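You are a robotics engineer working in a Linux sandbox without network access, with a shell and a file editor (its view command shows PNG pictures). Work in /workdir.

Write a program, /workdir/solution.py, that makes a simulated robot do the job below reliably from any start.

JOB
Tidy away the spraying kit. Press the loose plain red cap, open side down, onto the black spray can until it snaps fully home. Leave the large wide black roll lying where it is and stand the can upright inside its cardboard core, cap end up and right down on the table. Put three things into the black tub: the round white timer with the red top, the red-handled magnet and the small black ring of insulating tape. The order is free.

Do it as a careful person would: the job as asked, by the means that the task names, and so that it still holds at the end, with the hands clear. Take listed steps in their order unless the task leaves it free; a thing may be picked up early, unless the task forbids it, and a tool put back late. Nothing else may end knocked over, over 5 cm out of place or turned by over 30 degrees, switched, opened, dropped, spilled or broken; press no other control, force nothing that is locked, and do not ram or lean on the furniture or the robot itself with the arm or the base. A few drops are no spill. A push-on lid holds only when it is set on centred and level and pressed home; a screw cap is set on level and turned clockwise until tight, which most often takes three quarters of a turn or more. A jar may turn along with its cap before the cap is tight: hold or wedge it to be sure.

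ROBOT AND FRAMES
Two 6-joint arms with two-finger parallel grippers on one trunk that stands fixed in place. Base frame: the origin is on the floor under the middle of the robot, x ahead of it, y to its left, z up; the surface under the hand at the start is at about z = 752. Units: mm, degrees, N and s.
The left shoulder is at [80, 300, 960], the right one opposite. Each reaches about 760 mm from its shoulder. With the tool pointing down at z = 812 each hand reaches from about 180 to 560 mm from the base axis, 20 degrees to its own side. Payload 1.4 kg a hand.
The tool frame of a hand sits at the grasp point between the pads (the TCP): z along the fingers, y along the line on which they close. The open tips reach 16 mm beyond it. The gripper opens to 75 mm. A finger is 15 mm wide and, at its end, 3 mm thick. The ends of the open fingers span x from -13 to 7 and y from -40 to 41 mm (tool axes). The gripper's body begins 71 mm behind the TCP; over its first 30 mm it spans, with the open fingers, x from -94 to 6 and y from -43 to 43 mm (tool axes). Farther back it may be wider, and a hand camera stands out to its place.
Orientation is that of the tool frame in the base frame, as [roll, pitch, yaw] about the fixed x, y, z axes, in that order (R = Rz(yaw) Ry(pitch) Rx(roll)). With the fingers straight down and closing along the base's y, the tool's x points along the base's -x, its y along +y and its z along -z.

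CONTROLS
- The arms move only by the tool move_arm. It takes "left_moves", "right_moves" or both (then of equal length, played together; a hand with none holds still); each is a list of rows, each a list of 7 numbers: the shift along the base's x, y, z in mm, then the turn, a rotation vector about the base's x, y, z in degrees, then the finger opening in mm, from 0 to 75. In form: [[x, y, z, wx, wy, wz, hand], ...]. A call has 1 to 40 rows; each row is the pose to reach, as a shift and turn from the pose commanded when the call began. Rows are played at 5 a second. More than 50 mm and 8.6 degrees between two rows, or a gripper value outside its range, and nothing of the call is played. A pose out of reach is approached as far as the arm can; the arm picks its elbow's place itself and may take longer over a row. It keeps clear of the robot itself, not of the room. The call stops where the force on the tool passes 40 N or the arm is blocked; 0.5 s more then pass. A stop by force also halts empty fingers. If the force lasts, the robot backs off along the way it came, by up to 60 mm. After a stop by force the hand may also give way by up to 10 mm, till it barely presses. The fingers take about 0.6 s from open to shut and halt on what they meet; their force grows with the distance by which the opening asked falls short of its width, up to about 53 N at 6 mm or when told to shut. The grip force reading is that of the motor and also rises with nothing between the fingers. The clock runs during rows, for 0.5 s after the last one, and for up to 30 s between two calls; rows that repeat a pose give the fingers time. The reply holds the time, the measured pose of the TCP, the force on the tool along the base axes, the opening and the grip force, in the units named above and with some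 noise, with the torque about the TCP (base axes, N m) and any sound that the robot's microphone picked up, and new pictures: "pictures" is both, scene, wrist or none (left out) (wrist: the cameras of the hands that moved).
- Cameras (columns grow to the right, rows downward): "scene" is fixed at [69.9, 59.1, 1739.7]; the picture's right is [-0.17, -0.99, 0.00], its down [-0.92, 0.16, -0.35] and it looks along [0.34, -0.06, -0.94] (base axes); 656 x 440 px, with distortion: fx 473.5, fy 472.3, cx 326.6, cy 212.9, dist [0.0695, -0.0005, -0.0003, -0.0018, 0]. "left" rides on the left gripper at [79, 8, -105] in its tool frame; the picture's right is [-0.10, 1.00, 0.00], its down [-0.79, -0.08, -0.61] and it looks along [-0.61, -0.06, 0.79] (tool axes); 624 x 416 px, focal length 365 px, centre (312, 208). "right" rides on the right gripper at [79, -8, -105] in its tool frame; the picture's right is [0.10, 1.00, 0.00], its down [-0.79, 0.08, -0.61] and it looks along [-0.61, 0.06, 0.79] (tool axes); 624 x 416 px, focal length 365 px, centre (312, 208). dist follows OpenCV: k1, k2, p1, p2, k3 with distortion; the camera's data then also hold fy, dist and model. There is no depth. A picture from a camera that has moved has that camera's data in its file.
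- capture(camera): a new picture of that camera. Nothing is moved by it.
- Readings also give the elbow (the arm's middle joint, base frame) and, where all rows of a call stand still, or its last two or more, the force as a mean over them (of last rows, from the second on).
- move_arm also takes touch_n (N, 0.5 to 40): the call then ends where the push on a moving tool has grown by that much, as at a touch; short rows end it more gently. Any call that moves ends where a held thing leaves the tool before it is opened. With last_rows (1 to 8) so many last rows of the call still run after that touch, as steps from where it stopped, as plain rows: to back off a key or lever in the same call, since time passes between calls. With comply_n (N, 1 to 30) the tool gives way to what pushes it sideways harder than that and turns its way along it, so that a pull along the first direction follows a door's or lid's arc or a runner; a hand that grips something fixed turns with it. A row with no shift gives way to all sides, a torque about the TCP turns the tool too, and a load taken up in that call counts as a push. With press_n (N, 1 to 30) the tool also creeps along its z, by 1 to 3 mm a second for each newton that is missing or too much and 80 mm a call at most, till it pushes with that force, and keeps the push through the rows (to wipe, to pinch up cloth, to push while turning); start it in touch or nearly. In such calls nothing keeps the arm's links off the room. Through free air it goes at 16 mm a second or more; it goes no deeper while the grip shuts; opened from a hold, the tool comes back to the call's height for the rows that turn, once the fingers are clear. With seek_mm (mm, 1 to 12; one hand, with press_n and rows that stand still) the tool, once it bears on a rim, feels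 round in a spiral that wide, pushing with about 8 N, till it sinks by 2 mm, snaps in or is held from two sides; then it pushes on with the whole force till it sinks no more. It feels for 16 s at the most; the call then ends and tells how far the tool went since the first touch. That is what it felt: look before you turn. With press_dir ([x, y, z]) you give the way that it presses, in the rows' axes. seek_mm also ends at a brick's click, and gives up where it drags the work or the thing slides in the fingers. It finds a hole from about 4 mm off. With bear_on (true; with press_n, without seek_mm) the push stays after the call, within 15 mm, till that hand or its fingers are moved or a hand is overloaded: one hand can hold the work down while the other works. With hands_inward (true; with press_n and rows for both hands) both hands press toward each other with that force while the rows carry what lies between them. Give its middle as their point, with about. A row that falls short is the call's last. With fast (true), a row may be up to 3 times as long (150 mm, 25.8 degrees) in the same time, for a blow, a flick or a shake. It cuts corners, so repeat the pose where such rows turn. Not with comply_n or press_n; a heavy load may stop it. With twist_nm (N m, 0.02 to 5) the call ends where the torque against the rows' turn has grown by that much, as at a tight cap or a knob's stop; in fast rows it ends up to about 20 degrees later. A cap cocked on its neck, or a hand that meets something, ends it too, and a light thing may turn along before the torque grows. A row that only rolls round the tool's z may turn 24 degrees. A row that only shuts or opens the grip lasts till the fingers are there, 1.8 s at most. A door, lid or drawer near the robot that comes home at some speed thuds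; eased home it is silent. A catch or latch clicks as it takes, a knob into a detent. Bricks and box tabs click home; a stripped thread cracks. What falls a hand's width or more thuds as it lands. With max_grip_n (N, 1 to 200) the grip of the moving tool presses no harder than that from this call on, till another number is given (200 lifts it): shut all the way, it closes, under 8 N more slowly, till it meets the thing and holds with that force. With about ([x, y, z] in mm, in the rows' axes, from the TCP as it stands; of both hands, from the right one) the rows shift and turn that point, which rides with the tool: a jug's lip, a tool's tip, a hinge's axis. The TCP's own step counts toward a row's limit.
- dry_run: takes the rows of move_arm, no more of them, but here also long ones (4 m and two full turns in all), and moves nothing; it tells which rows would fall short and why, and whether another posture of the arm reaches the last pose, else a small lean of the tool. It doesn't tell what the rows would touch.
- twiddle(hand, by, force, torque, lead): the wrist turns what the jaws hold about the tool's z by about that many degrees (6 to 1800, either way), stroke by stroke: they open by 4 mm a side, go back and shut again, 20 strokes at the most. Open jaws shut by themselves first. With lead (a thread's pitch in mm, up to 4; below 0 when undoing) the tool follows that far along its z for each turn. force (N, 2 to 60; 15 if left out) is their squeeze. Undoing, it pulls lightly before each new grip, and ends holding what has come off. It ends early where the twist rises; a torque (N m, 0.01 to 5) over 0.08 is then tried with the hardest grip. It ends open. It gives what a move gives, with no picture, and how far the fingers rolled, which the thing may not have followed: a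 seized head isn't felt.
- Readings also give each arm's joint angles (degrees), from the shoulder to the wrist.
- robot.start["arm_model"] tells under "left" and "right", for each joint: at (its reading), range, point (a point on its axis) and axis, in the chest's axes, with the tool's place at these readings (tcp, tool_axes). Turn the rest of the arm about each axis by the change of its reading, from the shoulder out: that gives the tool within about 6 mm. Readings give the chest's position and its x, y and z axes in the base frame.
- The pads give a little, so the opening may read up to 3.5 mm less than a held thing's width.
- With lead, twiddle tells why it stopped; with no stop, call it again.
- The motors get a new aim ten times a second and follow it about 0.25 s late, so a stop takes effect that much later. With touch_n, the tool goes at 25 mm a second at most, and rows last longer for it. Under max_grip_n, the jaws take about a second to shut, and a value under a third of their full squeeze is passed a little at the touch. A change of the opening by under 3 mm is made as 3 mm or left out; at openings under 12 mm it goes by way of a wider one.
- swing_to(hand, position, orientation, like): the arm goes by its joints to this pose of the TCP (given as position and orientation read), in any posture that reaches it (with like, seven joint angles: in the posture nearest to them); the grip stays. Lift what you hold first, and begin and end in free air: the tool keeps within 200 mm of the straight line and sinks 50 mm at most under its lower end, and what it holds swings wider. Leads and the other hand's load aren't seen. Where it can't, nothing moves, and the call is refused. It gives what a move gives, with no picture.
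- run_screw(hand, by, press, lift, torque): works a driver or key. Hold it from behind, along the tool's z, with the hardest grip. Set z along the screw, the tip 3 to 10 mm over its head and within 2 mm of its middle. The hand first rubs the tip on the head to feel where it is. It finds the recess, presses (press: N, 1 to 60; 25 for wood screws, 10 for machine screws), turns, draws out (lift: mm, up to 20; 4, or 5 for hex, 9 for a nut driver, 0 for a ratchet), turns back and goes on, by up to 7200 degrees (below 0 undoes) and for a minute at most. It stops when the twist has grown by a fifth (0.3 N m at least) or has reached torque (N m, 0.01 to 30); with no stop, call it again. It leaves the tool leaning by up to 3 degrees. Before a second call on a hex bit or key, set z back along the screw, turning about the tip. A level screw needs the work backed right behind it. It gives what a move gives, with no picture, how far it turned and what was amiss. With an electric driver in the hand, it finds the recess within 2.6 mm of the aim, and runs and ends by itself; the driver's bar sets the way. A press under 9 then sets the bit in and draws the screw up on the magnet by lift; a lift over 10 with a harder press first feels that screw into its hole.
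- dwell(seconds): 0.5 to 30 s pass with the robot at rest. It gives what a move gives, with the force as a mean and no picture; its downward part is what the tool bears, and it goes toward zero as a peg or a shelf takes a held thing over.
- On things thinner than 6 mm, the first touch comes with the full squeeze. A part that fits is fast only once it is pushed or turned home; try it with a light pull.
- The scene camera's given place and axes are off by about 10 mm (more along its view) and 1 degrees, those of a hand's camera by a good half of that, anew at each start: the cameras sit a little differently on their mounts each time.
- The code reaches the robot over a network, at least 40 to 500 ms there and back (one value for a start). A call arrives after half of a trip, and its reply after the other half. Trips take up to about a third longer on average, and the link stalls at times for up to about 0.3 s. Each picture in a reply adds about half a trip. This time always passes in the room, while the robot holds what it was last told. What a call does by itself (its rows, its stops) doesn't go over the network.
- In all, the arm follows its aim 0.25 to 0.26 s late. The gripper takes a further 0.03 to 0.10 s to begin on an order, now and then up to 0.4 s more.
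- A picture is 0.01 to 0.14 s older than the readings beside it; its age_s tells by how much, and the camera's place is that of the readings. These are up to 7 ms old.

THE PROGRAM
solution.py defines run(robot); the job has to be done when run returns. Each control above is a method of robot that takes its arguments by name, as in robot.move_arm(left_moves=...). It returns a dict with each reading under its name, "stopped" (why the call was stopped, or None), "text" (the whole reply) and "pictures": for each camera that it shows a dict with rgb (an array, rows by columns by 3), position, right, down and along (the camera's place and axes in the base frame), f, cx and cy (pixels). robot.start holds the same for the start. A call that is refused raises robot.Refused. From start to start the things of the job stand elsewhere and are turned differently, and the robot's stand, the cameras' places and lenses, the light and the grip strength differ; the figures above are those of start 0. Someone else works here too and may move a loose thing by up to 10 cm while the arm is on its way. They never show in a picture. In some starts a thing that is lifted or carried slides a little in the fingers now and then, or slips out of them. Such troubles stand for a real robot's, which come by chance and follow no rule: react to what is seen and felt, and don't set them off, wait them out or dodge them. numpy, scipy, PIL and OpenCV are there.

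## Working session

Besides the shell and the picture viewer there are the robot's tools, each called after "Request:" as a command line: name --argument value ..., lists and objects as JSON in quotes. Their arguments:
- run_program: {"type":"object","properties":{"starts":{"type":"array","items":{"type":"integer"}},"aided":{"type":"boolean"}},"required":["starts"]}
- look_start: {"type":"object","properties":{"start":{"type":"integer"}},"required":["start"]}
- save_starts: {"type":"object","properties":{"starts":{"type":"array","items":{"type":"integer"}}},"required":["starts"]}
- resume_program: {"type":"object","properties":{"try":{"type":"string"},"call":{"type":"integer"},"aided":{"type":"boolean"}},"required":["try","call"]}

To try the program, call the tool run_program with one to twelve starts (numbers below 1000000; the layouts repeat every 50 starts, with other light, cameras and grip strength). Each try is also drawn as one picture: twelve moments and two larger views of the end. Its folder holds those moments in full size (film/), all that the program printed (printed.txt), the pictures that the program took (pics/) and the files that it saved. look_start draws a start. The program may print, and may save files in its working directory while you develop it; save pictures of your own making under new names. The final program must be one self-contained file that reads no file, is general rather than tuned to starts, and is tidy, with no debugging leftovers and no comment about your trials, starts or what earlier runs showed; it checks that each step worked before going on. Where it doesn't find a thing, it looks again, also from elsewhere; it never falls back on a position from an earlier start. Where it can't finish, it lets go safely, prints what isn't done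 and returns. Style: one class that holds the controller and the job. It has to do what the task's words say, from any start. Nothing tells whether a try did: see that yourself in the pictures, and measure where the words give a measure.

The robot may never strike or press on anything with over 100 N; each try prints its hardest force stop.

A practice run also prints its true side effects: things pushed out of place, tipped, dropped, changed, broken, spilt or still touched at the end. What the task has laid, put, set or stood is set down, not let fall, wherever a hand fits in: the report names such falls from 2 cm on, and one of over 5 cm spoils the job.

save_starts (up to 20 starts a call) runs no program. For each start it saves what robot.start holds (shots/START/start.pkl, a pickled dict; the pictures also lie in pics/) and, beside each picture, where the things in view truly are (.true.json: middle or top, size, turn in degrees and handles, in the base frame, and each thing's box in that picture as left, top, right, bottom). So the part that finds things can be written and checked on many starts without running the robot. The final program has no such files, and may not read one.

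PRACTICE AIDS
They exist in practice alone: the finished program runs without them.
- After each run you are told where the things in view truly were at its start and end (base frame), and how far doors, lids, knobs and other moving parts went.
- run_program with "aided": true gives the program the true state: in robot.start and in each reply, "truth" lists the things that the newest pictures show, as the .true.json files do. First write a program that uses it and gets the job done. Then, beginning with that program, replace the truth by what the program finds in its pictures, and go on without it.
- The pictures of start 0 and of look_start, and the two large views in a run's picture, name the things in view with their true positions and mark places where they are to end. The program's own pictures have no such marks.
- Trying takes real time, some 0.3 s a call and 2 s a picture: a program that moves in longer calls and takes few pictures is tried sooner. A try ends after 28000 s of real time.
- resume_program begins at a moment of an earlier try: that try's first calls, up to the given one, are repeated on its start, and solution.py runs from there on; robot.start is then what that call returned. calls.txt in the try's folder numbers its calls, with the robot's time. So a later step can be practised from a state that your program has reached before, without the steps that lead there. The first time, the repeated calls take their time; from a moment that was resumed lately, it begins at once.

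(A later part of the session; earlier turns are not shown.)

```bash
cd /workdir; sed -n 271,509p src/p2.py
```

```text
        for grip, covariance in [(load.grip, still)] + slides + others:
            fit = fit_outline(picture, edges_at, to_camera @ grip, covariance)
            best = fit if fit and (not best or fit.score > best.score + 0.1) else best
        self.trace("load", load.hand, load.name, edges_at.share, best, picture, edges_at, to_camera @ load.grip)
        if not best or best.score < 0.26:
            return False
        load.grip = inverse(to_camera) @ best.placed
        return load.name != "can" or bool((load.grasp.tool @ load.grip)[2, 2] > math.cos(math.radians(6)))

    def search(self, picture, view, name, shape, rests):
        """The best places on the table for a thing of this shape in a picture, best first."""
        camera, step = self.camera(view), 9 if name == "tub" else 5
        places = np.array(box(np.arange(40, 900, step), np.arange(-850, 850, step), [TABLE]))
        places = places[np.min([np.linalg.norm(places - arm_foot(hand), axis=1) for hand in SIDE], axis=0) < 900]
        pixels = project(picture, carry(inverse(camera), places + (0, 0, shape.height / 2)))
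        places = places[((pixels > 0) & (pixels < picture.free.shape[::-1])).all(1)]
        for other in set(self.things) - {name} - ({"tub", "roll"} if name not in ("tub", "roll") else set()):
            places = places[np.linalg.norm(places - self.place_of(other)[:3, 3], axis=1) > 40]
        scores, choices = sweep(picture, camera, shape, rests, places)
        edges_at, found = self.edge_finder(picture, camera, name, shape), []
        for _ in range(4):
            best = scores.argmax()
            rough = scores[best]
            scores[np.linalg.norm(places - places[best], axis=1) < 35] = 0
            placed = shifted(rests[choices[best]], places[best])
            up = np.abs(placed[2, :3])
            fit = fit_outline(picture, edges_at, inverse(camera) @ placed, np.diag([*(5 + 3 * up), *(1 + 5 * up)]) ** 2)
            if fit:
                found.append(Record(placed=placed, fit=fit, score=(rough + fit.strict * math.sqrt(edges_at.share)) / 2))
        self.trace("search", name, [(f.placed[:2, 3], round(f.score, 2)) for f in found])
        return sorted(found, key=lambda candidate: -candidate.score)

    def accept(self, view, name, shape, candidate):
        turn = parts(inverse(candidate.placed) @ self.camera(view) @ candidate.fit.placed)[3:]
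        self.note(name, candidate.placed @ pose(turn=turn * np.abs(candidate.placed[2, :3])), loose=30, shape=shape)
        self.sightings.append((view, self.things[name], candidate.fit))
        self.searches[name] = 0
        self.estimate()

    def trace(self, *args):
        pass

    # ---------------------------------------------------------------------------------- moving

    def joints(self, hand):
        roll, pitch, yaw = self.readings[f"{hand}_orientation"]
        return solve_joints(hand, yawed(self.readings[f"{hand}_position"], yaw)
                            @ pose(turn=(0, pitch, 0)) @ pose(turn=(roll, 0, 0)))

    def tool(self, hand):
        return true_tool(hand, self.joints(hand), self.values[self.errors[hand]])

    def posture(self, hand, tool):
        return read_joints(hand, tool, self.values[self.errors[hand]])

    def send(self, hand, rows, **options):
        self.active = hand
        rows = [[float(number) for number in (*row, self.openings[hand])] for row in rows]
        reply = self.robot.move_arm(**{f"{hand}_moves": rows}, **options)
        self.readings.update(reply)
        self.snapped |= self.working_on == "cap" and "snap" in reply["text"].partition("heard:")[2]
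        return reply

    def glide(self, hand, goal, pace=30, bear=None):
        """Moves the tool straight to a pose, and meanwhile takes up the force to bear; below zero it presses down.

        The joints are soft and stick, so each aim is led by what the force and the friction hold it back.
        """
        def aim(joints, lead, force):
            return joint_frames(hand, joints + joint_stick(joints) * lead + joint_give(hand, joints) * force)[-1]

        start, before = self.tool(hand), self.borne[hand]
        bear = before if bear is None else bear
        count = max(step_count(start, goal, pace / 1.5, pace / 9), math.ceil(abs(bear - before) / 2)) + 1
        shares = np.arange(1, count + 1) / count
        steps = [(tamed(self.posture(hand, blend(start, goal, share))), before + share * (bear - before))
                 for share in shares ** 2 * (3 - 2 * shares)]
        for first in range(0, count, 32):
            joints, lead, force = self.joints(hand), self.leads[hand], self.borne[hand]
            frames = [aim(joints, lead, force)]
            for posture, force in steps[first:first + 32]:
                joints, lead = posture, np.clip(lead + (posture - joints) / 0.15, -1, 1)
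                last, frame = frames[-1], aim(joints, lead, force)
                frames += [blend(last, frame, share) for share in np.linspace(0, 1, step_count(last, frame, 49, 8.4) + 1)[1:]]
            reply = self.send(hand, [[*(frame - frames[0])[:3, 3], *parts(frame @ inverse(frames[0]))[3:]]
                                     for frame in frames[1:]])
            self.leads[hand], self.borne[hand] = (0 * lead, max(force, 0)) if reply["stopped"] else (lead, force)
            self.trace("glide", hand, goal, reply)
            self.check_grip(reply["stopped"])
            if reply["stopped"]:
                raise RuntimeError(f"the {hand} hand was {reply['stopped']}")

    def miss(self, hand, goal, rise=0.5):
        """How far the tool, or the foot of what it holds, is from a goal. Height counts by the share rise."""
        tool, point = self.tool(hand), self.load.grip[:3, 3] if self.load and self.load.name != "tub" else np.zeros(3)
        shift, turn = carry(goal, point) - carry(tool, point), parts(inverse(tool) @ goal)[3:]
        return np.linalg.norm([*shift * (1, 1, rise), *turn * (0.7, 0.7, 0.3)])

    def settle(self, hand, goal, within):
        """Corrects what is left over from a move."""
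        for _ in range(6):
            miss = self.miss(hand, goal)
            if miss < within:
                break
            self.glide(hand, blend(self.tool(hand), goal, 0.75 if miss < 5 else 1), pace=15)

    def lower(self, hand, goal, within=2.5):
        """Goes down to a pose in steps, short ones while off the line, and tells how far above it the tool ends."""
        patience, held_back = 8, 0
        for _ in range(25):
            above, off = self.tool(hand)[2, 3] - goal[2, 3], self.miss(hand, goal, rise=0) > within
            patience -= off
            step = raised(goal, max(0, above - (4 if off and patience > 0 else 16 if above < 70 else 30)))
            self.glide(hand, step, pace=20)
            short = self.tool(hand)[2, 3] - step[2, 3]
            held_back = max(0, held_back + short - 1.5)
            pushed = self.readings[f"{hand}_wrist_force"][2] + self.borne[hand] > 5.5
            if held_back > (3 if pushed else 13) or self.miss(hand, goal, rise=0) > 13:
                break
            if step[2, 3] == goal[2, 3] and short < 3.5:
                break
        return self.tool(hand)[2, 3] - goal[2, 3]

    def lift(self, hand, height):
        """Goes straight up, the first part in short steps."""
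        start = self.tool(hand)
        for step in [step for step in (8, 22) if step < height - 5] + [height]:
            self.glide(hand, raised(start, step), pace=25)

    def set_fingers(self, hand, opening, force=200):
        if opening != self.openings[hand] or not opening:
            self.openings[hand] = opening
            self.send(hand, np.zeros((2 if opening else 4, 6)), max_grip_n=force)

    def check_grip(self, stopped):
        load = self.load
        if load and ("left the tool" in (stopped or "")
                     or self.readings[f"{load.hand}_opening"] < load.width - max(2, 0.25 * load.width)):
            self.lose(load.name)
            self.load, self.borne[load.hand] = None, 0
            raise RuntimeError(f"the {load.name} has slipped from the fingers")

    # -------------------------------------------------------------------------------- planning

    def solids(self, without=()):
        """Shapes and inverse poses of the things that are to be kept clear of."""
        held = self.load and self.load.name
        solids = [(thing.shape, inverse(self.place_of(name))) for name, thing in self.things.items()
                  if name != held and name not in without]
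        if "tub" in self.things and held != "tub" and "tub" not in without:
            solids += [(thing.shape, inverse(self.place_of("tub") @ thing.base)) for thing in self.stowed.values()]
        return solids

    def clutter_gap(self, points):
        cells = np.clip(((points[:, :2] - MAP_CORNER) / MAP_CELL).round().astype(int), 0, np.array(MAP_CELLS) - 1)
        return np.hypot(self.open_table[cells[:, 0], cells[:, 1]], np.maximum(points[:, 2] - CLUTTER_TOP, 0))

    def room(self, hand, tool, balls, solids, wary=False):
        """The least gap between an arm, with these balls on its tool, and the table, the things and the stand."""
        _, _, elbow, wrist, *_ = joint_frames(hand, self.posture(hand, tool))
        points = np.vstack([carry(tool, balls[:, :3]), np.linspace(wrist[:3, 3], elbow[:3, 3], 9)[:6]])
        radii = np.append(balls[:, 3], (46, 42, 40, 40, 40, 40))
        gaps = points[:, 2] - TABLE - radii
        least = (gaps if wary else np.where(radii > 0, gaps, 3 * gaps)).min()
        least = min(least, (stand_gap(points) - radii).min() + 6 * wary)
        if self.open_table is not None:
            least = min(least, max((self.clutter_gap(points) - radii).min(), 0 if wary else 5))
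        for shape, to_shape in solids:
            if np.linalg.norm(carry(to_shape, tool[:3, 3])[:2]) < shape.reach + 2.2 * shape.height + 100:
                least = min(least, (distance(shape, shape.shadow, carry(to_shape, points)) - radii).min())
        return least

    def balls(self, hand):
        """The balls of a hand as it is now, with what it holds."""
        balls = hand_balls(hand, self.readings[f"{hand}_opening"], self.mounts[hand])
        if self.load and self.load.hand == hand:
            skin = carry(self.load.grip, self.things[self.load.name].shape.skin)
            balls = np.vstack([balls, np.column_stack([skin, np.zeros(len(skin))])])
        return balls

    def route(self, hand, goal):
        """Poses that lead to a goal: straight up, across as low as there is room for, and straight down."""
        start, balls, solids = self.tool(hand), self.balls(hand), self.solids()
        lifts = (0, 15, 30, 50, 75, 100, 130, 165, 200, 240)
        middle = blend(start, goal, 0.5)
        turn = yawed((0, 0, 0), bearing(hand, middle[:3, 3]))
        bends = [shifted(middle, carry(turn, np.array(offset)))
                 for offset in box((-140, -70, 0, 70, 140), (-100, 0, 100), (0, 50, 100, 160, 220))]
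        poses = [raised(end, lift) for end in (start, goal) for lift in lifts] + bends
        ups, downs = range(len(lifts)), range(len(lifts), 2 * len(lifts))
        ways = list(itertools.product(ups, downs)) + list(itertools.product(ups, range(2 * len(lifts), len(poses)), downs))
        spots = [frame[:3, 3].tolist() for frame in poses]
        ways.sort(key=lambda way: lifts[way[0]] + lifts[way[-1] - len(lifts)] + 30 * len(way)
                  + sum(math.dist(spots[a], spots[b]) for a, b in zip(way, way[1:])))
        known = {}

        def plain_room(frame):
            ease = 6 + 4 * joint_room(self.posture(hand, frame))
            return ease if ease < -30 else min(ease, self.room(hand, frame, balls, solids, wary=True))

        def pose_room(frame):
            # Near a cramped end, it is enough if the way gets no tighter.
            return plain_room(frame) + max([0] + [lack for end, lack in ends if apart(frame, end) < 130])

        def leg_room(a, b):
            if (a, b) not in known:
                count = step_count(poses[a], poses[b], 15, 5) if a != b else 0
                shares = sorted(np.linspace(0, 1, count + 1), key=lambda share: abs(share - 0.5))
                least = math.inf
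                for share in shares:
                    least = min(least, pose_room(blend(poses[a], poses[b], share)))
                    if least < 6:
                        break
                known[a, b] = least
            return known[a, b]

        ends = [(end, 9 - plain_room(end)) for end in (start, goal)]
        for margin in (22, 12, 6) if hand in self.calibrated else (45, 25):
            for way in ways:
                if (all(leg_room(a, a) >= margin for a in way)
                        and all(leg_room(a, b) >= margin for a, b in zip(way, way[1:]))):
                    return [poses[a] for a in way if a not in (0, len(lifts))] + [goal]
        return None

    def travel(self, hand, goal):
        poses = self.route(hand, goal)
        if not poses:
            raise RuntimeError(f"the {hand} hand finds no free way")
        for frame in poses:
            self.glide(hand, frame, pace=36 if self.load else 46)

    def park(self, hand, swing=0):
        """Draws an arm back and up, out of the scene camera's way."""
        foot = yawed(arm_foot(hand), -SIDE[hand] * swing)
        goal = foot @ leaning((195, 0, 100), 0, 22)
        if apart(self.tool(hand), goal) > 40:
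            self.travel(hand, goal)
        if not (self.load and self.load.hand == hand):
            self.set_fingers(hand, 75)
```

```bash
cd /workdir; sed -n 1,330p src/p3.py
```

```text
    def reach(self, hand, grasp, position, opening, lift, solids, memo):
        """The best heading for a grasp of a thing at this position, with a score; None if there is none."""
        key = (hand, grasp.tool.tobytes(), position.tobytes(), opening)
        if key not in memo:
            if (hand, opening) not in memo:
                memo[hand, opening] = hand_balls(hand, opening, self.mounts[hand])
            best = None
            for swing in sorted(range(-96, 97, 12), key=abs):
                if best and best.score >= AMPLE - 0.05 * abs(swing) - best.strain:
                    break
                heading = bearing(hand, position) + swing
                tool = yawed(position, heading) @ grasp.tool
                ease = joint_room(self.posture(hand, tool))
                ease = ease > 5 and min(ease, joint_room(self.posture(hand, raised(tool, lift))))
                gap = ease > 5 and self.room(hand, tool, memo[hand, opening], solids)
                if gap >= 3:
                    strain = 0.25 * max(0, 22 - ease)
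                    score = min(gap, AMPLE) - 0.05 * abs(swing) - strain
                    if not best or score > best.score:
                        best = Record(heading=heading, score=score, gap=gap, strain=strain * (swing == 0))
            memo[key] = best
        return memo[key]

    def plan_move(self, name, source, spots, solids, memo):
        """The best hand, grasp and headings for carrying a thing from source, or from nowhere, to one of the spots."""
        best = None
        ways = [(self.load.grasp, self.load.hand)] if self.load else itertools.product(grasps(name), SIDE)
        for grasp, hand in ways if spots else ():
            if best and best.score >= AMPLE - grasp.cost - spots[0].cost:
                break
            take = Record(score=AMPLE) if source is None else self.reach(hand, grasp, source, grasp.take, grasp.lift, solids, memo)
            for spot in spots if take else ():
                if best and best.score >= take.score - grasp.cost - spot.cost:
                    break
                highest = spot.position + (0, 0, spot.slack)
                leave = self.reach(hand, grasp, highest, grasp.leave, spot.lift - spot.slack, solids, memo)
                score = leave and min(take.score, leave.score) - grasp.cost - spot.cost
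                if leave and (not best or score > best.score):
                    best = Record(name=name, hand=hand, grasp=grasp, source=source, take=take, spot=spot,
                                  leave=leave, score=score)
        return best

    def spot_on(self, host, offset, lift, cost=0.0, slack=0):
        """A place to put a thing, tied to the thing that is to carry it. The hand may let go slack mm above it."""
        offset = np.array(offset, float)
        return Record(host=host, offset=offset, lift=lift, cost=cost, slack=slack,
                      position=carry(self.place_of(host), offset) if host else offset)

    def goal_spots(self, name):
        """Where a thing is to end, best first."""
        if name == "cap":
            return [self.spot_on("can", (0, 0, CAP_SEAT), 50)]
        if name == "can":
            return [self.spot_on("roll", (0, 0, 0), 75)]
        inside = {other: thing.base[:3, 3] for other, thing in self.stowed.items()}
        radius, spots = SHAPES[name].radius, []
        if name != "tape" and "tape" in inside:
            top = inside["tape"] + (0, 0, SHAPES["tape"].height)
            offsets = [(top + (x, y, 0), math.hypot(x, y) / 3 + 6 * (name == "magnet"))
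                       for x, y, _ in box((-6, 0, 6), (-6, 0, 6), (0,))]
        else:
            offsets = []
        # The floor holds two of the things with ease, so the timer goes onto the flat ring.
        for x, y, z in box(range(-48, 49, 8), range(-16, 17, 8), (TUB_FLOOR,)):
            if inside or abs(x) >= (40 if name == "magnet" else 16):
                offsets.append((np.array([x, y, z]), 6 * (name == "timer")))
        for offset, cost in offsets:
            gaps = [73 - abs(offset[0]) - radius, 46 - abs(offset[1]) - radius]
            gaps += [math.dist(offset[:2], place[:2]) - radius - SHAPES[other].radius for other, place in inside.items()
                     if place[2] + SHAPES[other].height > offset[2] + 5]
            if min(gaps) > 1:
                spots += [self.spot_on("tub", offset, 98 - offset[2], cost + max(0, 11 - min(gaps)) + extra, slack)
                          for slack, extra in ((8, 0), (28, 22))]
        return sorted(spots, key=lambda spot: spot.cost)

    def first_spots(self):
        """The spots for the magnet in the empty tub, rated also by the room that they leave for the ring."""
        spots = self.goal_spots("magnet")
        for end in (-1, 1):
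            self.stowed["magnet"] = Record(shape=SHAPES["magnet"], base=pose((42 * end, 0, TUB_FLOOR)))
            ring = self.plan_move("tape", None, self.goal_spots("tape"), self.solids(LOOSE), {})
            del self.stowed["magnet"]
            for spot in spots:
                spot.cost += (spot.offset[0] * end > 0) * (1.5 * max(0, 7 - ring.score) if ring else 30)
        return sorted(spots, key=lambda spot: spot.cost)

    def can_take(self, name, position, solids):
        """Whether some hand has room to take a thing from this position."""
        memo = {}
        ways = (self.reach(hand, grasp, position, grasp.take, grasp.lift, solids, memo) for grasp in grasps(name) for hand in SIDE)
        return any(way and way.score > 5 for way in ways)

    def table_spots(self, name, solids):
        """Free places on the cloth for putting a thing down meanwhile, the roomiest first."""
        places = self.spare_spots
        gaps = self.clutter_gap(places)
        for shape, to_shape in solids:
            gaps = np.minimum(gaps, distance(shape, shape.shadow, carry(to_shape, places)))
        gaps, spots = gaps - SHAPES[name].radius, []
        for i in np.argsort(-gaps):
            if gaps[i] > 12 and all(math.dist(places[i], spot.position) > 45 for spot in spots):
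                spots.append(self.spot_on(None, places[i], 30, 0.1 * max(0, 45 - gaps[i])))
        return spots

    def plan(self, name):
        """The next move for a thing: to its goal, or to a place on the table from where that goes better."""
        solids, memo = self.solids([name]), {}
        goals = self.first_spots() if name == "magnet" and not self.stowed else self.goal_spots(name)
        if not self.plan_move(name, None, goals, solids, memo):
            return None
        source = self.place_of(name)[:3, 3]
        best = self.plan_move(name, source, goals, solids, memo)
        if self.relays[name] < 3 and not (best and best.score > AMPLE - 6):
            for spot in self.table_spots(name, solids):
                first = self.plan_move(name, source, [spot], solids, memo)
                second = first and self.plan_move(name, spot.position, goals, solids, memo)
                if second:
                    detour = math.dist(source, spot.position) + math.dist(spot.position, second.spot.position)
                    first.score = min(first.score + 2, second.score) - 2 - 0.003 * detour - 3 * self.relays[name]
                    best = first if not best or first.score > best.score else best
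        return best

    def lane_gaps(self, lane, name, placed):
        """The gaps between a thing and the balls that the tub and the hand sweep in a slide."""
        shape = self.things[name].shape
        return distance(shape, shape.shadow, carry(inverse(placed), lane[..., :3])) - lane[..., 3]

    def movable(self):
        return [name for name in (*LOOSE, "cap", "can") if name in self.things and not self.is_done(name)]

    def is_stuck(self, name):
        return not self.can_take(name, self.place_of(name)[:3, 3], self.solids([name]))

    def plan_slide(self, ends, homeward=False):
        """The best hand, pinch and end for sliding the tub, of these ends with their costs."""
        tub, movable = self.place_of("tub"), self.movable()
        solids, fixed = self.solids(movable), self.solids([*movable, "tub"])
        skin = np.column_stack([SHAPES["tub"].skin, np.zeros(len(SHAPES["tub"].skin))])
        plans, stuck = [], set(filter(self.is_stuck, movable))
        for hand in SIDE if ends else ():
            balls, options, chosen = hand_balls(hand, 28, self.mounts[hand]), [], []
            farthest = max([tub] + [end for end, _ in ends], key=lambda end: math.dist(end[:3, 3], arm_foot(hand)))
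            for pinch in pinches():
                ease = joint_room(self.posture(hand, farthest @ pinch.tool))
                gap = ease > 3 and self.room(hand, tub @ pinch.tool, balls, solids)
                if gap > 3:
                    options.append((min(gap, 8) - pinch.cost - 0.3 * max(0, 22 - ease), pinch))
            for score, pinch in sorted(options, key=lambda option: -option[0]):
                if len(chosen) < 8 and all(apart(pinch.tool, other.tool) > 15 for other in chosen):
                    chosen.append(pinch)
                    swept = np.vstack([skin, np.column_stack([carry(pinch.tool, balls[:, :3]), balls[:, 3]])])
                    plans += [self.judge_slide(hand, pinch, end, swept, fixed, score - cost, homeward) for end, cost in ends]
        return best_of(plan for plan in plans if plan and stuck.isdisjoint(plan.blockers))

    def judge_slide(self, hand, pinch, end, swept, fixed, score, homeward):
        """Rates one way of sliding the tub; None if it is out of reach or something is in the way for good.

        Nothing may get much nearer than it is at the outset, or than it was at the tub's own place.
        """
        tub, skin = self.place_of("tub"), len(SHAPES["tub"].skin)
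        frames = [blend(tub, end, share) for share in np.linspace(0, 1, step_count(tub, end, 20, 5) + 1)]
        if min(joint_room(self.posture(hand, frame @ pinch.tool)) for frame in frames) < 3:
            return None
        lane = np.array([np.column_stack([carry(frame, swept[:, :3]), swept[:, 3]]) for frame in frames])
        gaps = [self.clutter_gap(lane.reshape(-1, 4)).reshape(len(frames), -1) + 8]
        gaps += [distance(shape, shape.shadow, carry(to_shape, lane[..., :3])) for shape, to_shape in fixed]
        gaps = np.minimum((np.array(gaps) - swept[:, 3]).min(2), AMPLE)
        squeeze = (np.minimum(gaps[:, 0], gaps[:, -1] if homeward else AMPLE) - gaps.min(1)).max()
        if squeeze > 7:
            return None
        near = {name: self.lane_gaps(lane, name, self.place_of(name)) for name in self.movable()}
        blockers = [name for name, gaps in near.items()
                    if gaps[:, skin:].min() < AMPLE or gaps.min() < min(AMPLE, gaps[0, :skin].min() - 2)]
        return Record(name="tub", hand=hand, grasp=pinch, end=end, lane=lane, blockers=blockers,
                      score=score - 0.5 * squeeze - 3 * len(blockers))

    def plan_fetch(self):
        """A slide that brings the tub near enough for a hand to reach its floor."""
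        tub, ends = self.place_of("tub"), []
        for hand, swing, (span, cost) in itertools.product(SIDE, range(-12, 13, 2), FETCH_SPANS):
            heading = yawed((*arm_foot(hand)[:2], TABLE), bearing(hand, tub[:3, 3]) + swing)
            end = shifted(tub, carry(heading, np.array([span, 0, 0])) - tub[:3, 3])
            if span < span_to(tub) - 12:
                ends.append((end, cost + apart(tub, end) / 25 + 3 * (apart(tub, end) > TUB_HOME - 5)))
        return self.plan_slide(sorted(ends, key=lambda entry: entry[1])[:45])

    def plan_shift(self, name):
        """A slide that takes the tub away from a thing that can't be taken beside it."""
        tub, source, solids = self.place_of("tub"), self.place_of(name)[:3, 3], self.solids([name, "tub"])
        if not self.is_stuck(name) or not self.can_take(name, source, solids):
            return None
        ends = [shifted(tub, yawed((0, 0, 0), heading)[:3, 0] * length)
                for length, heading in itertools.product((30, 55, 85), range(0, 360, 30))]
        return self.plan_slide([(end, apart(tub, end) / 25 + max(0, span_to(end) - 580) / 6) for end in ends
                                if self.can_take(name, source, solids + [(SHAPES["tub"], inverse(end))])])

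    def plan_return(self):
        """A slide that takes the tub back to where it stood, or nearly."""
        tub, home = self.place_of("tub"), self.tub_home
        ends = [(shifted(home, (tub - home)[:3, 3] * short / apart(tub, home)), short / 4) for short in (10, 22, 33)]
        return best_of(self.plan_slide([end], homeward=True) for end in ends)

    def plan_clearing(self, slide):
        """A move that takes a thing out of the way of a slide, or from where it can't be taken afterwards."""
        for name in sorted(self.movable(), key=lambda name: name not in slide.blockers):
            solids, source = self.solids([name]), self.place_of(name)[:3, 3]
            later = self.solids([name, "tub"]) + [(SHAPES["tub"], inverse(slide.end))]
            if name not in slide.blockers and (name not in LOOSE or self.can_take(name, source, later)):
                continue
            spots = [spot for spot in self.table_spots(name, solids)
                     if self.lane_gaps(slide.lane, name, pose(spot.position)).min() > 28
                     and self.can_take(name, spot.position, later)]
            if (name == "can" and self.snapped and "roll" in self.things
                    and self.lane_gaps(slide.lane, name, self.place_of("roll")).min() > AMPLE):
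                spots = self.goal_spots(name) + [Record(**{**vars(spot), "cost": spot.cost + 6}) for spot in spots]
            plan = self.relays[name] < 5 and self.plan_move(name, source, spots, solids, {})
            if plan:
                return plan
        return None

    def viewpoint(self, hand, name, near):
        """A pose close to near from which the hand's camera sees most of a thing."""
        picture = Record(**vars(self.newest[hand][0]))
        self.mask_hand(picture, hand)
        balls, solids, best = self.balls(hand), self.solids(), (0, None)
        places = {other: self.place_of(other) for other in self.things}
        turn = yawed((0, 0, 0), yaw_of(near))
        offsets = box((80, 40, 0, -40, -80, -130, -190, -250, -310), (0, -60, 60, -130, 130), (0, 30, 60, 110))
        for offset in sorted(offsets, key=np.linalg.norm):
            tool, cost = shifted(near, carry(turn, np.array(offset))), np.linalg.norm(offset) / 700
            if best[0] < 1 - cost and joint_room(self.posture(hand, tool)) > 4 and self.room(hand, tool, balls, solids, True) > 22:
                if self.load:
                    places[self.load.name] = tool @ self.load.grip
                camera = tool @ self.mounts[hand]
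                edges_at = self.edge_finder(picture, camera, name, self.things[name].shape, places)
                edges_at(inverse(camera) @ places[name])
                best = max(best, (edges_at.share - cost, tool), key=lambda entry: entry[0])
        return best[1]

    # ------------------------------------------------------------------------------- surveying

    def missing(self):
        return [name for name in NAMES if name not in {**self.things, **self.stowed} and not (name == "cap" and self.capped)]

    def find_missing(self, picture, view):
        """Searches a picture for the things whose place isn't known."""
        for name in self.missing():
            shape = SHAPES["capped can" if name == "can" and self.capped else name]
            yaws = yaw_of(self.lost.get(name, pose())) + np.arange(-84, 90, 12) if name == "tub" else [0]
            rests = [yawed((0, 0, 0), yaw) for yaw in yaws]
            found = self.search(picture, view, name, SHAPES["whole can"] if shape is SHAPES["can"] else shape, rests)
            if name == "cap" and "timer" not in self.things:
                found = self.sort_red_discs(picture, view, found)
            if found and found[0].score > SURE[name] - 0.04 * min(2, self.searches[name]):
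                self.accept(view, name, shape, found[0])
            elif view.source == "scene":
                self.hunches[name] = [candidate.placed for candidate in found[:3]]

    def sort_red_discs(self, picture, view, found):
        """Of the cap and the timer's top, the cap is the wider one and is red down to the table."""
        discs = [disc for disc in self.search(picture, view, "timer", SHAPES["timer"], [pose()]) if disc.score > 0.5]
        pairs = [(cap, disc) for cap in found for disc in discs if apart(cap.placed, disc.placed) < 30]
        if len(discs) < 2:
            return []
        pairs.sort(key=lambda pair: pair[1].score - pair[0].score - 2 * pair[1].fit.swell)
        return [cap for cap, _ in pairs]

    def map_clutter(self, picture, view):
        """Marks what else is on the table, and the bare cloth between the things of the job."""
        to_camera = inverse(self.camera(view))
        known = ~picture.free
        for name, thing in self.things.items():
            known |= cover(picture, carry(to_camera @ self.place_of(name), thing.shape.skin), picture.focal[0] / 70)
        grey = cv2.GaussianBlur(picture.rgb.mean(2), (0, 0), 1)
        slope = np.hypot(cv2.Sobel(grey, -1, 1, 0), cv2.Sobel(grey, -1, 0, 1)) / 8
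        rough = ((slope > 0.045 * (grey + 0.3)) | (grey < 0.3)) & ~known
        cells = np.array(box(*map(range, MAP_CELLS), (0,))) * MAP_CELL + (*MAP_CORNER, TABLE)
        pixels = project(picture, carry(to_camera, cells)).reshape(*MAP_CELLS, 2)
        clutter = look_up(rough.astype(np.float32), pixels) > 0.4
        self.open_table = cv2.distanceTransform((~clutter).astype(np.uint8), cv2.DIST_L2, 5) * MAP_CELL
        hull = cv2.convexHull(np.array([self.place_of(name)[:2, 3] for name in self.things], np.float32))
        cells = cells.reshape(*MAP_CELLS, 3)[::3, ::3][in_view(picture, pixels)[::3, ::3]]
        self.spare_spots = cells[[cv2.pointPolygonTest(hull, tuple(cell[:2]), True) > -25 for cell in cells]]
        self.trace("map", clutter)

    def in_tub(self, placed):
        return "tub" in self.things and (np.abs(carry(inverse(self.place_of("tub")), placed[:3, 3])[:2]) < (80, 52)).all()

    def survey(self):
        """Draws the arms back and brings the places of all things up to date."""
        for swings in ((0, 0), (40, 0), (0, 40), (0, -45)):
            for hand, swing in zip(SIDE, swings):
                self.park(hand, swing)
            for name, seen in self.look("scene").items():
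                if seen is False:
                    self.lose(name)
            self.find_missing(*self.newest["scene"])
            if self.load or all(self.searches[name] > 1 for name in self.missing()):
                break
        else:
            self.look_around()
        self.searches.update(self.missing())
        for name in set(LOOSE) & set(self.lost) - {*self.stowed, self.load and self.load.name}:
            placed = self.place_of(name) if name in self.things else self.lost[name]
            if self.in_tub(placed):
                self.stow(name, pose((*placed[:2, 3], min(placed[2, 3], TABLE + 22))))
        if self.open_table is None and len(self.things) > 2:
            self.map_clutter(*self.newest["scene"])
        for hand in SIDE:
            self.park(hand)

    def look_around(self):
        """Searches with the hands' cameras for what is missing: where it was last, where it may be, then all over."""
        places = [(name, self.lost[name]) for name in self.lost]
        places += [(name, placed) for name, hunches in self.hunches.items() for placed in hunches]
        places += sorted(((None, self.place_of(name)) for name in self.things), key=lambda entry: entry[1][1, 3])
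        for name, placed in places + [(None, pose(arm_foot(hand) + (400, 0, 0))) for hand in SIDE]:
            if name in self.missing() or not name and self.missing():
                hand, other = sorted(SIDE, key=lambda hand: math.dist(placed[:3, 3], arm_foot(hand)))
                self.park(other)
                if self.overlook(hand, placed[:3, 3]):
                    self.find_missing(*self.take_view(hand, shrink=2))

    def overlook(self, hand, target, swing=0, tilt=0, nearest=100):
        """Looks at a place on the table from high above. False if the arm has no pose for that."""
        heading = yawed((*target[:2], TABLE), bearing(hand, target) + swing)
        farthest = math.dist(target[:2], arm_foot(hand)[:2]) - 195
        for back, lean in itertools.product(range(nearest, 450, 40), range(tilt, 40, 5)):
            tool = heading @ leaning((-min(back, farthest), 0, 270), 0, lean)
```

```bash
cd /workdir; sed -n 331,611p src/p3.py; cat src/dbg.py
```

```text
            if joint_room(self.posture(hand, tool)) > 8 and (tool[0, 3] > 180 or SIDE[hand] * tool[1, 3] > 300):
                self.travel(hand, tool)
                self.look(hand)
                return True
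        return False

    def calibrate(self, hand, targets):
        """Looks at the things from a few poses, which tells how the arm's readings are off."""
        if hand in self.calibrated:
            return
        self.overlook(hand, np.mean(targets, axis=0))
        self.overlook(hand, targets[0], 25, 15, 110)
        self.overlook(hand, targets[-1], -25, 5, 70)
        if sum(view.source == hand for view, _, _ in self.sightings) < 3:
            raise RuntimeError(f"the {hand} camera shows too little")
        self.calibrated.add(hand)

    # -------------------------------------------------------------------------------- handling

    def confirm(self, hand, name, thorough=True):
        """Makes sure that a thing is still there; where the hand's camera can't tell, by the scene camera."""
        self.note(name, self.place_of(name), loose=3, sunk=self.things[name].sunk)
        seen = self.look(hand)
        if seen[name] is None and thorough and self.mishaps[self.working_on] < 3:
            seen[name] = self.look("scene")[name]
        self.alarms[name] += seen[name] is False
        if seen[name] is False and self.alarms[name] < 4:
            raise RuntimeError(f"the {name} is no longer where it was")
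        return seen

    def inspect(self, hand, name, near):
        """Looks at a thing from a place where it shows well."""
        tool = self.viewpoint(hand, name, near)
        if tool is not None:
            self.travel(hand, tool)
        self.confirm(hand, name)

    def grip(self, hand, name, grasp, held):
        """Closes the fingers on a thing. held() gives the thing's pose, turned as the grasp needs it."""
        hover = raised(held() @ grasp.tool, grasp.lift)
        if self.room(hand, hover, self.balls(hand), self.solids()) < AMPLE:
            self.set_fingers(hand, grasp.take)
        self.travel(hand, hover)
        if not self.confirm(hand, name, thorough=False)[name]:
            self.inspect(hand, name, hover)
            self.travel(hand, hover)
        self.set_fingers(hand, grasp.take)
        self.settle(hand, raised(held() @ grasp.tool, grasp.lift), 4)
        if self.lower(hand, raised(held() @ grasp.tool, 2)) > 7:
            raise RuntimeError(f"the {hand} hand met something on its way down to the {name}")
        self.confirm(hand, name, thorough=False)
        self.settle(hand, held() @ grasp.tool, 2.2)
        self.set_fingers(hand, 0, SQUEEZE[name])
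        width = self.readings[f"{hand}_opening"]
        if not -6 < width - grasp.width < 7:
            raise RuntimeError(f"the fingers closed to {width:.0f} mm on the {name}")
        grip = inverse(self.tool(hand)) @ held()
        grip[1, 3] = inverse(grasp.tool)[1, 3]
        self.load = Record(hand=hand, name=name, grasp=grasp, grip=grip, width=width, shaky=False)

    def let_go(self, placed, lift, loose=3):
        """Opens the fingers, takes the thing to stand there, and lifts them clear."""
        load, self.load = self.load, None
        self.borne[load.hand] = 0
        self.note(load.name, placed, loose, sunk=0.5 if placed[2, 3] < TABLE + 1 else 3)
        self.set_fingers(load.hand, load.grasp.leave)
        clear = placed[2, 3] + self.things[load.name].shape.height + 35 - self.tool(load.hand)[2, 3]
        self.lift(load.hand, max(clear, lift))

    def set_down(self):
        """Lowers what is held, by feel, onto the table below and lets go of it."""
        hand, name = self.load.hand, self.load.name
        height = carry(self.place_of(name), self.things[name].shape.skin)[:, 2].min() - TABLE
        self.lower(hand, raised(self.tool(hand), -height - 1), within=6)
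        self.glide(hand, self.tool(hand), bear=0)
        self.let_go(pose((*self.place_of(name)[:2, 3], TABLE)), 30, loose=6)

    def take(self, plan):
        """Grips a thing and lifts it a little. If it doesn't sit as it should, it is put back."""
        hand, name = plan.hand, plan.name
        self.grip(hand, name, plan.grasp, lambda: yawed(self.place_of(name)[:3, 3], plan.take.heading))
        start, grip = self.tool(hand), self.load.grip
        if WEIGHT[name] > 1:
            self.glide(hand, raised(start, 2), bear=WEIGHT[name])
        self.glide(hand, raised(start, 30), pace=15, bear=WEIGHT[name])
        if (self.look(hand)[name] is False or apart(grip, self.load.grip) > 14) and self.mishaps[name] < 3:
            self.set_down()
            raise RuntimeError(f"the {name} has slid in the fingers")

    def carry_out(self, plan):
        """Takes a thing, unless it is held already, and sets it down at its spot."""
        self.trace("plan", plan)
        hand, name, spot = plan.hand, plan.name, plan.spot
        self.relays[name] += spot.host is None
        if not self.load:
            self.take(plan)

        def meant():
            return yawed(carry(self.place_of(spot.host), spot.offset) if spot.host else spot.position, plan.leave.heading)

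        def goal(height=0):
            grip = self.load.grip.copy()
            if name in LOOSE:  # These settle by themselves if they have tilted a little.
                grip[:3, :3] = plan.grasp.tool[:3, :3].T
            return raised(meant(), height) @ inverse(grip)

        if spot.host:
            self.inspect(hand, spot.host, goal(spot.lift))
        self.travel(hand, goal(spot.lift))
        seen = self.confirm(hand, spot.host) if spot.host else self.look(hand)
        if spot.host and seen[name] is False and self.mishaps[name] < 3:
            self.load.shaky = True
            raise RuntimeError(f"the {name} has slid in the fingers")
        self.settle(hand, goal(spot.lift), 4)
        balls, solids = hand_balls(hand, plan.grasp.leave, self.mounts[hand]), self.solids()
        shorts = [short for short in range(-1, spot.slack + 3, 3)
                  if self.room(hand, goal(short), balls, solids) > 2 and joint_room(self.posture(hand, goal(short))) > 0]
        short = 3 if spot.host == "can" else min(shorts, default=spot.slack + 2)
        above = short + self.lower(hand, goal(short), within=2 if spot.host in ("can", "roll") else 3)
        if above > max(14, short + 6) and not self.load.shaky:
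            self.load.shaky = name == "can" or self.mishaps[name] % 2 == 1
            raise RuntimeError(f"the {name} met something on its way down")
        if spot.host == "can":
            self.set_fingers(hand, 0, 24)
            self.press(hand)
        elif WEIGHT[name] > 1:
            self.glide(hand, self.tool(hand), bear=0)
        self.let_go(shifted(meant(), (self.place_of(name) - meant())[:3, 3] * (1, 1, 0)), spot.lift)
        if self.look(hand)[name] is False and spot.host != "can":
            self.lose(name)
        elif spot.host == "tub":
            self.stow(name, self.place_of(name))
        elif spot.host == "can":
            self.capped = True
            del self.things["cap"]
            self.note("can", self.place_of("can"), loose=3, shape=SHAPES["capped can"])

    def stow(self, name, placed):
        """From now on a thing goes with the tub."""
        self.things.pop(name, None)
        self.stowed[name] = Record(shape=SHAPES[name], base=inverse(self.place_of("tub")) @ placed)

    def press(self, hand):
        """Presses straight down, harder and harder until the cap is heard to snap, and eases off again."""
        seat = self.tool(hand)
        for force in (9, 15, 20, 25, 30, 34):
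            if self.snapped or self.miss(hand, seat, rise=0) > 8:
                break
            self.glide(hand, raised(seat, self.tool(hand)[2, 3] - seat[2, 3]), bear=-force)
        self.glide(hand, raised(seat, self.tool(hand)[2, 3] - seat[2, 3]), bear=0)

    def push_cap(self):
        """Presses the cap home from above with the shut fingers."""
        self.mishaps["cap"] += 1
        self.working_on = "cap"
        grasp = Record(tool=leaning((-1, 0, CAP_SEAT + 51 + 17), 0, 12))
        solids, position = self.solids(["can"]), self.place_of("can")[:3, 3]
        ways = [(self.reach(hand, grasp, position, 24, 30, solids, {}), hand) for hand in SIDE]
        ways = [(way.score + 5 * (hand in self.calibrated), way.heading, hand) for way, hand in ways if way]
        if not ways:
            raise RuntimeError("no hand can press on the cap")
        _, heading, hand = max(ways)
        self.calibrate(hand, [position])
        self.travel(hand, raised(yawed(position, heading) @ grasp.tool, 35))
        self.confirm(hand, "can")
        self.set_fingers(hand, 24)
        self.lower(hand, raised(yawed(self.place_of("can")[:3, 3], heading) @ grasp.tool, 4))
        self.press(hand)
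        self.lift(hand, 40)

    def slide(self, plan):
        """Slides the tub by its rim."""
        self.trace("slide", plan)
        hand, pinch = plan.hand, plan.grasp
        self.relays["tub"] += 1
        self.grip(hand, "tub", pinch, lambda: self.place_of("tub"))
        if self.tub_home is None:
            self.tub_home = self.place_of("tub")
        start, end = self.tool(hand), raised(plan.end @ inverse(self.load.grip), 2)
        for share in np.linspace(0, 1, step_count(start, end, 20, 5) + 1)[1:]:
            self.glide(hand, blend(start, end, share), pace=12)
        self.settle(hand, end, 4)
        self.put_tub_down()
        self.confirm(hand, "tub", thorough=False)

    def put_tub_down(self):
        placed = self.place_of("tub")
        self.let_go(yawed((*placed[:2, 3], TABLE), yaw_of(placed)), 40, loose=6)

    # ------------------------------------------------------------------------------------- job

    def is_done(self, name):
        if name == "cap":
            return self.capped and self.snapped
        if name == "can":
            return self.capped and {"can", "roll"} <= set(self.things) and apart(*map(self.place_of, ("can", "roll"))) < 12
        if name == "tub":
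            return self.tub_home is None or name in self.things and apart(self.place_of(name), self.tub_home) < TUB_HOME
        return name in self.stowed

    def plan_for(self, name):
        """The next move toward getting a thing where it is to end; None if there is none."""
        direct, slide = name != "tub" and self.plan(name), None
        if name == "tub":
            slide = self.plan_return()
        elif "tub" in self.things and self.relays["tub"] < 6:
            if name in LOOSE and span_to(self.place_of("tub")) > TUB_FAR:
                slide = self.plan_fetch()
            if not slide and (not direct or direct.score < -8):
                slide = self.plan_shift(name) or name in LOOSE and self.plan_fetch()
        return slide and (self.plan_clearing(slide) or not slide.blockers and slide) or direct

    def next_step(self):
        """Does one move of the job. False if there is none that can be done."""
        if self.load:
            name, solids = self.load.name, self.solids()
            ready = not self.load.shaky and self.mishaps[name] < 8 and HOSTS[name] in self.things and (name != "can" or self.snapped)
            plan = ready and self.plan_move(name, None, self.goal_spots(name), solids, {})
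            plan = plan or self.plan_move(name, None, self.table_spots(name, solids), solids, {})
            if plan:
                self.carry_out(plan)
            return bool(plan)
        if self.capped and not self.snapped and self.mishaps["cap"] < 6 and "can" in self.things:
            self.push_cap()
            return True
        for name, host in HOSTS.items():
            if self.is_done(name) or not {name, host} <= set(self.things) or name == "can" and not self.snapped:
                continue
            plan = self.mishaps[name] < 8 and self.plan_for(name)
            if not plan:
                continue
            self.working_on = plan.name
            if plan.hand not in self.calibrated:
                self.calibrate(plan.hand, [self.place_of(plan.name)[:3, 3], self.place_of(host)[:3, 3]])
                hand, plan = plan.hand, self.plan_for(name)
                if not plan or plan.hand != hand:
                    return True
            if plan.name == "tub":
                self.slide(plan)
            else:
                self.carry_out(plan)
            return True
        return False

    def back_off(self):
        """After a mishap, lets go of what isn't properly held and lifts the hand clear."""
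        hand = self.active
        if self.load and self.load.name == "tub":
            self.put_tub_down()
        elif not self.load and self.openings[hand] == 0:
            self.set_fingers(hand, min(75, self.readings[f"{hand}_opening"] + 14))
        for height in (90, 60, 30):
            if joint_room(self.posture(hand, raised(self.tool(hand), height))) > 1:
                self.lift(hand, height)
                break

    def run(self):
        troubled = False
        for _ in range(40):
            try:
                if troubled:
                    self.back_off()
                troubled = False
                self.survey()
                if not self.next_step() and all(self.searches[name] > 2 for name in self.missing()):
                    break
            except (RuntimeError, self.robot.Refused) as trouble:
                print(f"{trouble}; looking again")
                self.trace("TROUBLE", trouble)
                self.mishaps[self.working_on] += 1
                troubled = True
                if self.mishaps[self.working_on] > 10:
                    break
        with contextlib.suppress(RuntimeError, self.robot.Refused):
            if self.load:
                self.set_down()
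        print("not done:", [name for name in HOSTS if not self.is_done(name)])


def run(robot):
    Job(robot).run()


import os, pickle, time
np.set_printoptions(suppress=True, linewidth=200, precision=1)
TRUE = {'lid': 'cap', 'kitchen timer': 'timer', 'insulating tape': 'tape', 'duct tape': 'roll', 'pick-up magnet': 'magnet', 'spray can': 'can', 'plastic tub': 'tub'}


def overlay(picture, edges_at, placed, colour):
    if not hasattr(picture, 'drawn'):
        picture.drawn = np.ascontiguousarray(np.clip(215 * picture.rgb[..., ::-1] ** 0.8, 0, 255).astype(np.uint8))
        picture.drawn[~picture.free, 0] |= 64
    share = edges_at.share
    for u, v in np.round(project(picture, carry(placed, edges_at(placed).points))).astype(int):
        picture.drawn[v, u] = colour
    edges_at.share = share


class Debug(Job):
    def __init__(self, robot):
        self.log = open('log.txt', 'w'); self.count = 0; self.t0 = time.time(); self.line = []; self.last = None
        super().__init__(robot)

    def say(self, *a):
        print('%5.1f' % self.readings['clock'], *a, file=self.log, flush=True)

    def trace(self, kind, *a):
        if kind in ('track', 'load'):
            source, name, share, fit, picture, edges_at, expected = a
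            if share > 0.05:
                overlay(picture, edges_at, expected, (255, 0, 255))
                if fit: overlay(picture, edges_at, fit.placed, (0, 255, 0))
                self.line.append('%s %.1f/%.2f' % (name, share, fit.score if fit else 0) + (' d%s' % parts(inverse(self.load.grip) @ self.mounts[source] @ fit.placed) if kind == 'load' and fit else ''))
        elif kind == 'glide':
            hand, goal, reply = a; t = self.tool(hand)
            extra = [l[:70] for l in reply['text'].split('\n') if not l.startswith(('left', 'right', 'chest', 'move_arm', 'clock', 'stop')) or 'short' in l]
            self.say('  g', hand[0], goal[:3, 3].round(), 'miss', np.r_[t[:3, 3] - goal[:3, 3], parts(inverse(goal) @ t)[3:]], 'F', reply[hand + '_wrist_force'], 'b%.0f' % self.borne[hand], 'o', reply[hand + '_opening'], (reply['stopped'] or '')[:60], *extra)
        elif kind == 'plan':
            p = a[0]; self.say('PLAN', p.name, p.hand, 'tilt %.0f' % np.degrees(np.arccos(-p.grasp.tool[2, 2])), 'at', p.grasp.tool[:3, 3], 'w', p.grasp.width, *([] if p.source is None else ['from', p.source.round(), 'hd %.0f gap %.0f' % (p.take.heading, p.take.gap)]), '->', p.spot.host, p.spot.offset.round(), 'hd %.0f gap %.0f' % (p.leave.heading, p.leave.gap), 'score %.1f' % p.score)
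        elif kind == 'slide':
            p = a[0]; self.say('SLIDE', p.hand, 'tilt %.0f' % np.degrees(np.arccos(-p.grasp.tool[2, 2])), 'at', p.grasp.tool[:3, 3], 'from', self.place_of('tub')[:2, 3], 'to', p.end[:2, 3], 'score %.1f' % p.score)
        elif kind == 'map':
            im = np.dstack([a[0] * 255, np.minimum(self.open_table * 3, 255), a[0] * 0]).astype(np.uint8)
            for c in self.spare_spots: im[tuple(((c[:2] - MAP_CORNER) / MAP_CELL).astype(int))] = (0, 0, 255)
            cv2.imwrite('map.png', im[::-1, ::-1])
        elif kind == 'search':
            self.say(kind, a[0], *['%d,%d:%.2f' % (*p, v) for p, v in a[1]])
        else:
            self.say(kind, *a)

    def look(self, source):
        self.line = []; before = dict(self.things); old = {n: self.place_of(n) for n in self.things}
        seen = super().look(source); self.count += 1; picture = self.newest[source][0]
        if hasattr(picture, 'drawn'): cv2.imwrite('v%02d_%s.jpg' % (self.count, source), picture.drawn, [cv2.IMWRITE_JPEG_QUALITY, 92])
        self.say('LOOK', self.count, source, '; '.join(self.line), 'MISSED' * (False in seen.values()), *[n for n, v in seen.items() if v is False], *['MOVED %s %s' % (n, (self.place_of(n) - old[n])[:3, 3]) for n in before if apart(old[n], self.place_of(n)) > 2 or self.things[n] is not before[n]])
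        return seen

    def set_fingers(self, hand, opening, *a):
        super().set_fingers(hand, opening, *a)
        self.say('  fingers', hand[0], opening, '->', self.readings[hand + '_opening'], 'grip', self.readings[hand + '_grasp_force'])

    def survey(self):
        super().survey()
        self.say('SURVEY', {n: self.place_of(n)[:3, 3].round().astype(int).tolist() for n in self.things}, 'real %.0f cpu %.0f s, call %d' % (time.time() - self.t0, time.process_time(), self.robot.calls))
        pickle.dump({k: v for k, v in vars(self).items() if k not in ('robot', 'log', 't0')}, open('state%d.pkl' % self.robot.calls, 'wb'))


class Counted:
    def __init__(self, robot):
        self.robot, self.start, self.calls = robot, robot.start, 0

    def __getattr__(self, name):
        if name == 'Refused':
            return self.robot.Refused
        def call(**kw):
            self.calls += 1; t = time.time(); r = getattr(self.robot, name)(**kw)
            with open('calls.pkl', 'ab') as f: pickle.dump((self.calls, name, kw, {k: v for k, v in r.items() if k != 'pictures'}, time.time() - t), f)
            return r
        return call


RESUME = None


def run(robot):
    robot = Counted(robot)
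    if RESUME:
        state = pickle.load(open('/workdir/runs/%s/state%d.pkl' % RESUME, 'rb'))
        robot.start = {**robot.start, 'pictures': {hand: state['finger_shots'][hand][0] for hand in SIDE}}
        robot.calls = RESUME[1]
    job = Debug(robot)
    if RESUME:
        vars(job).update(state)
    job.run()
```

```bash
cd /workdir; cat tmp/sub.py; cat tmp/t_flow.py; cat tmp/t_span.py | head -40; cat tmp/t_find.py
```

```text
def sub(f, a, b):
    f='/workdir/src/'+f; s=open(f).read(); assert s.count(a)==1, (f,a,s.count(a)); open(f,'w').write(s.replace(a,b))
def between(f, a, b, new):
    f='/workdir/src/'+f; s=open(f).read(); i=s.index(a); j=s.index(b,i+1); open(f,'w').write(s[:i]+new+s[j:])
"""Kinematic dry flow of the whole job on cached layouts."""
import sys; sys.path.insert(0,'/workdir/tmp')
from top import *
def flow(s):
    r=Fake(); r.start=pickle.load(open(f'/workdir/shots/{s}/start.pkl','rb')); J=Debug(r); st=pickle.load(open(f'/workdir/tmp/states/{s}.pkl','rb'))
    for k in ('mean','spread','values','covariance','things','open_table','spare_spots','calibrated'): setattr(J,k,st[k])
    out=[]; t0=time.time(); lanes=[]; tl=lambda p:np.degrees(np.arccos(-p.grasp.tool[2,2])); im=None
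    def carry_out(p):
        out.append('%s%s %s%.0f %.0f'%(p.name[:3],'' if p.spot.host else '~',p.hand[0],tl(p),p.score)+(' [%s g%.0f/%.0f sw%.0f D%.0f]'%(p.spot.offset[:2].round().astype(int),p.take.gap,p.leave.gap,p.leave.heading-bearing(p.hand,p.spot.position),math.dist(p.spot.position[:2],arm_foot(p.hand)[:2])) if p.spot.host=='tub' and p.score<3 else '')); J.relays[p.name]+=p.spot.host is None
        J.note(p.name,pose(p.spot.position))
        if p.spot.host=='tub': J.stow(p.name,J.place_of(p.name))
        if p.spot.host=='can': del J.things['cap']; J.capped=J.snapped=True; J.note('can',J.place_of('can'),shape=SHAPES['capped can'])
    def slide(p):
        J.relays['tub']+=1
        if J.tub_home is None: J.tub_home=J.place_of('tub')
        ease=min(joint_room(J.posture(p.hand,f@p.grasp.tool)) for f in (p.end,J.place_of('tub')))
        out.append('SLIDE %s%.0f%s %.0fmm e%.0f %.0f'%(p.hand[0],tl(p),'c'*int(p.grasp.cost>0.06*tl(p)+1),apart(p.end,J.place_of('tub')),ease,p.score)); lanes.append(top(J,[(p.lane[:,:3],(0,180,180))]))
        J.note('tub',p.end)
    J.carry_out=carry_out; J.slide=slide
    for _ in range(14):
        if not J.next_step(): break
    print(s,', '.join(out),'LEFT' ,[n for n in HOSTS if not J.is_done(n) and n in J.things],'%.0fs'%(time.time()-t0),flush=True)
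    if lanes: cv2.imwrite(f'lane{s}.png',lanes[0])
for s in eval(sys.argv[1]): flow(s)
import sys; sys.path.insert(0,'/workdir/tmp')
from top import *
def load(s):
    r=Fake(); r.start=pickle.load(open(f'/workdir/shots/{s}/start.pkl','rb')); J=Debug(r); st=pickle.load(open(f'/workdir/tmp/states/{s}.pkl','rb'))
    for k in ('mean','spread','values','covariance','things','open_table','spare_spots','calibrated'): setattr(J,k,st[k])
    return J
tl=lambda p:np.degrees(np.arccos(-p.grasp.tool[2,2]))
if __name__=='__main__':
  for s in eval(sys.argv[1]):
    J=load(s); span=min(math.dist(J.place_of("tub")[:2, 3], arm_foot(hand)[:2]) for hand in SIDE); out=[]
    if span<650:
        for end in (-1,1):
            J.stowed["magnet"] = Record(shape=SHAPES["magnet"], base=pose((42 * end, 0, TUB_FLOOR)))
            ring = J.plan_move("tape", None, J.goal_spots("tape"), J.solids(LOOSE), {}); del J.stowed['magnet']
            out.append('%s%.0f g%.0f %.1f'%(ring.hand[0],tl(ring),ring.leave.gap,ring.score) if ring else 'none')
        m=J.plan('magnet'); f=J.plan_fetch() if span>540 else None
        out.append('mag %.1f'%m.score if m else 'mag none'); out.append('fetch %.0fmm %.1f %s'%(apart(f.end,J.place_of('tub')),f.score,f.blockers) if f else '-')
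    print(s,'span %.0f'%span,out,flush=True)
"""Scene detection on saved starts. Prints good/bad score per thing and its visible share."""
import sys; sys.path.insert(0,'/workdir/tmp')
from t_plan import *
ALL=sorted(int(d) for d in os.listdir('/workdir/shots') if d.isdigit())
def one(s):
    r=Fake(); r.start=pickle.load(open(f'/workdir/shots/{s}/start.pkl','rb')); J=Debug(r); S={}
    J.trace=lambda kind,*a: S.__setitem__(a[0],sorted(a[1],key=lambda e:-e[1])) if kind=='search' else None
    Job.look(J,'scene'); pic,view=J.newest['scene']; J.find_missing(pic,view); T=true_things(s); out={}
    for n in NAMES:
        if n not in T: continue
        good=[v for p,v in S.get(n,[]) if math.dist(p,T[n])<45]; bad=[v for p,v in S.get(n,[]) if math.dist(p,T[n])>=45]
        st='' if n in J.things and math.dist(T[n],J.place_of(n)[:2,3])<45 else 'NO' if n not in J.things else 'WRONG'
        e=J.edge_finder(pic,J.camera(view),n,SHAPES[n]); e(inverse(J.camera(view))@yawed([*T[n],TABLE],truth(s).get('plastic tub',{'yaw':0})['yaw']))
        out[n]=(st,max(good+[0]),max(bad+[0]),e.share)
    return out
if __name__=='__main__':
    from multiprocessing import Pool
    starts=eval(sys.argv[1]); R=dict(zip(starts,Pool(2).map(one,starts,1)))
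    if len(sys.argv)>2: pickle.dump(R,open('/workdir/tmp/find_%s.pkl'%sys.argv[2],'wb'))
    for n in NAMES:
        v=[(s,*R[s][n]) for s in R if n in R[s]]; vis=[x for x in v if x[4]>0.85]
        print(n,'visible %d'%len(vis),'low:',*['%d:%.2f%s'%(x[0],x[2],x[1]) for x in sorted(vis,key=lambda x:x[2])[:9]],'| median %.2f'%np.median([x[2] for x in vis]),'| bad:',*['%d:%.2f'%(x[0],x[3]) for x in sorted(v,key=lambda x:-x[3])[:7]],'| WRONG',[x[0] for x in v if x[1]=='WRONG'])
```

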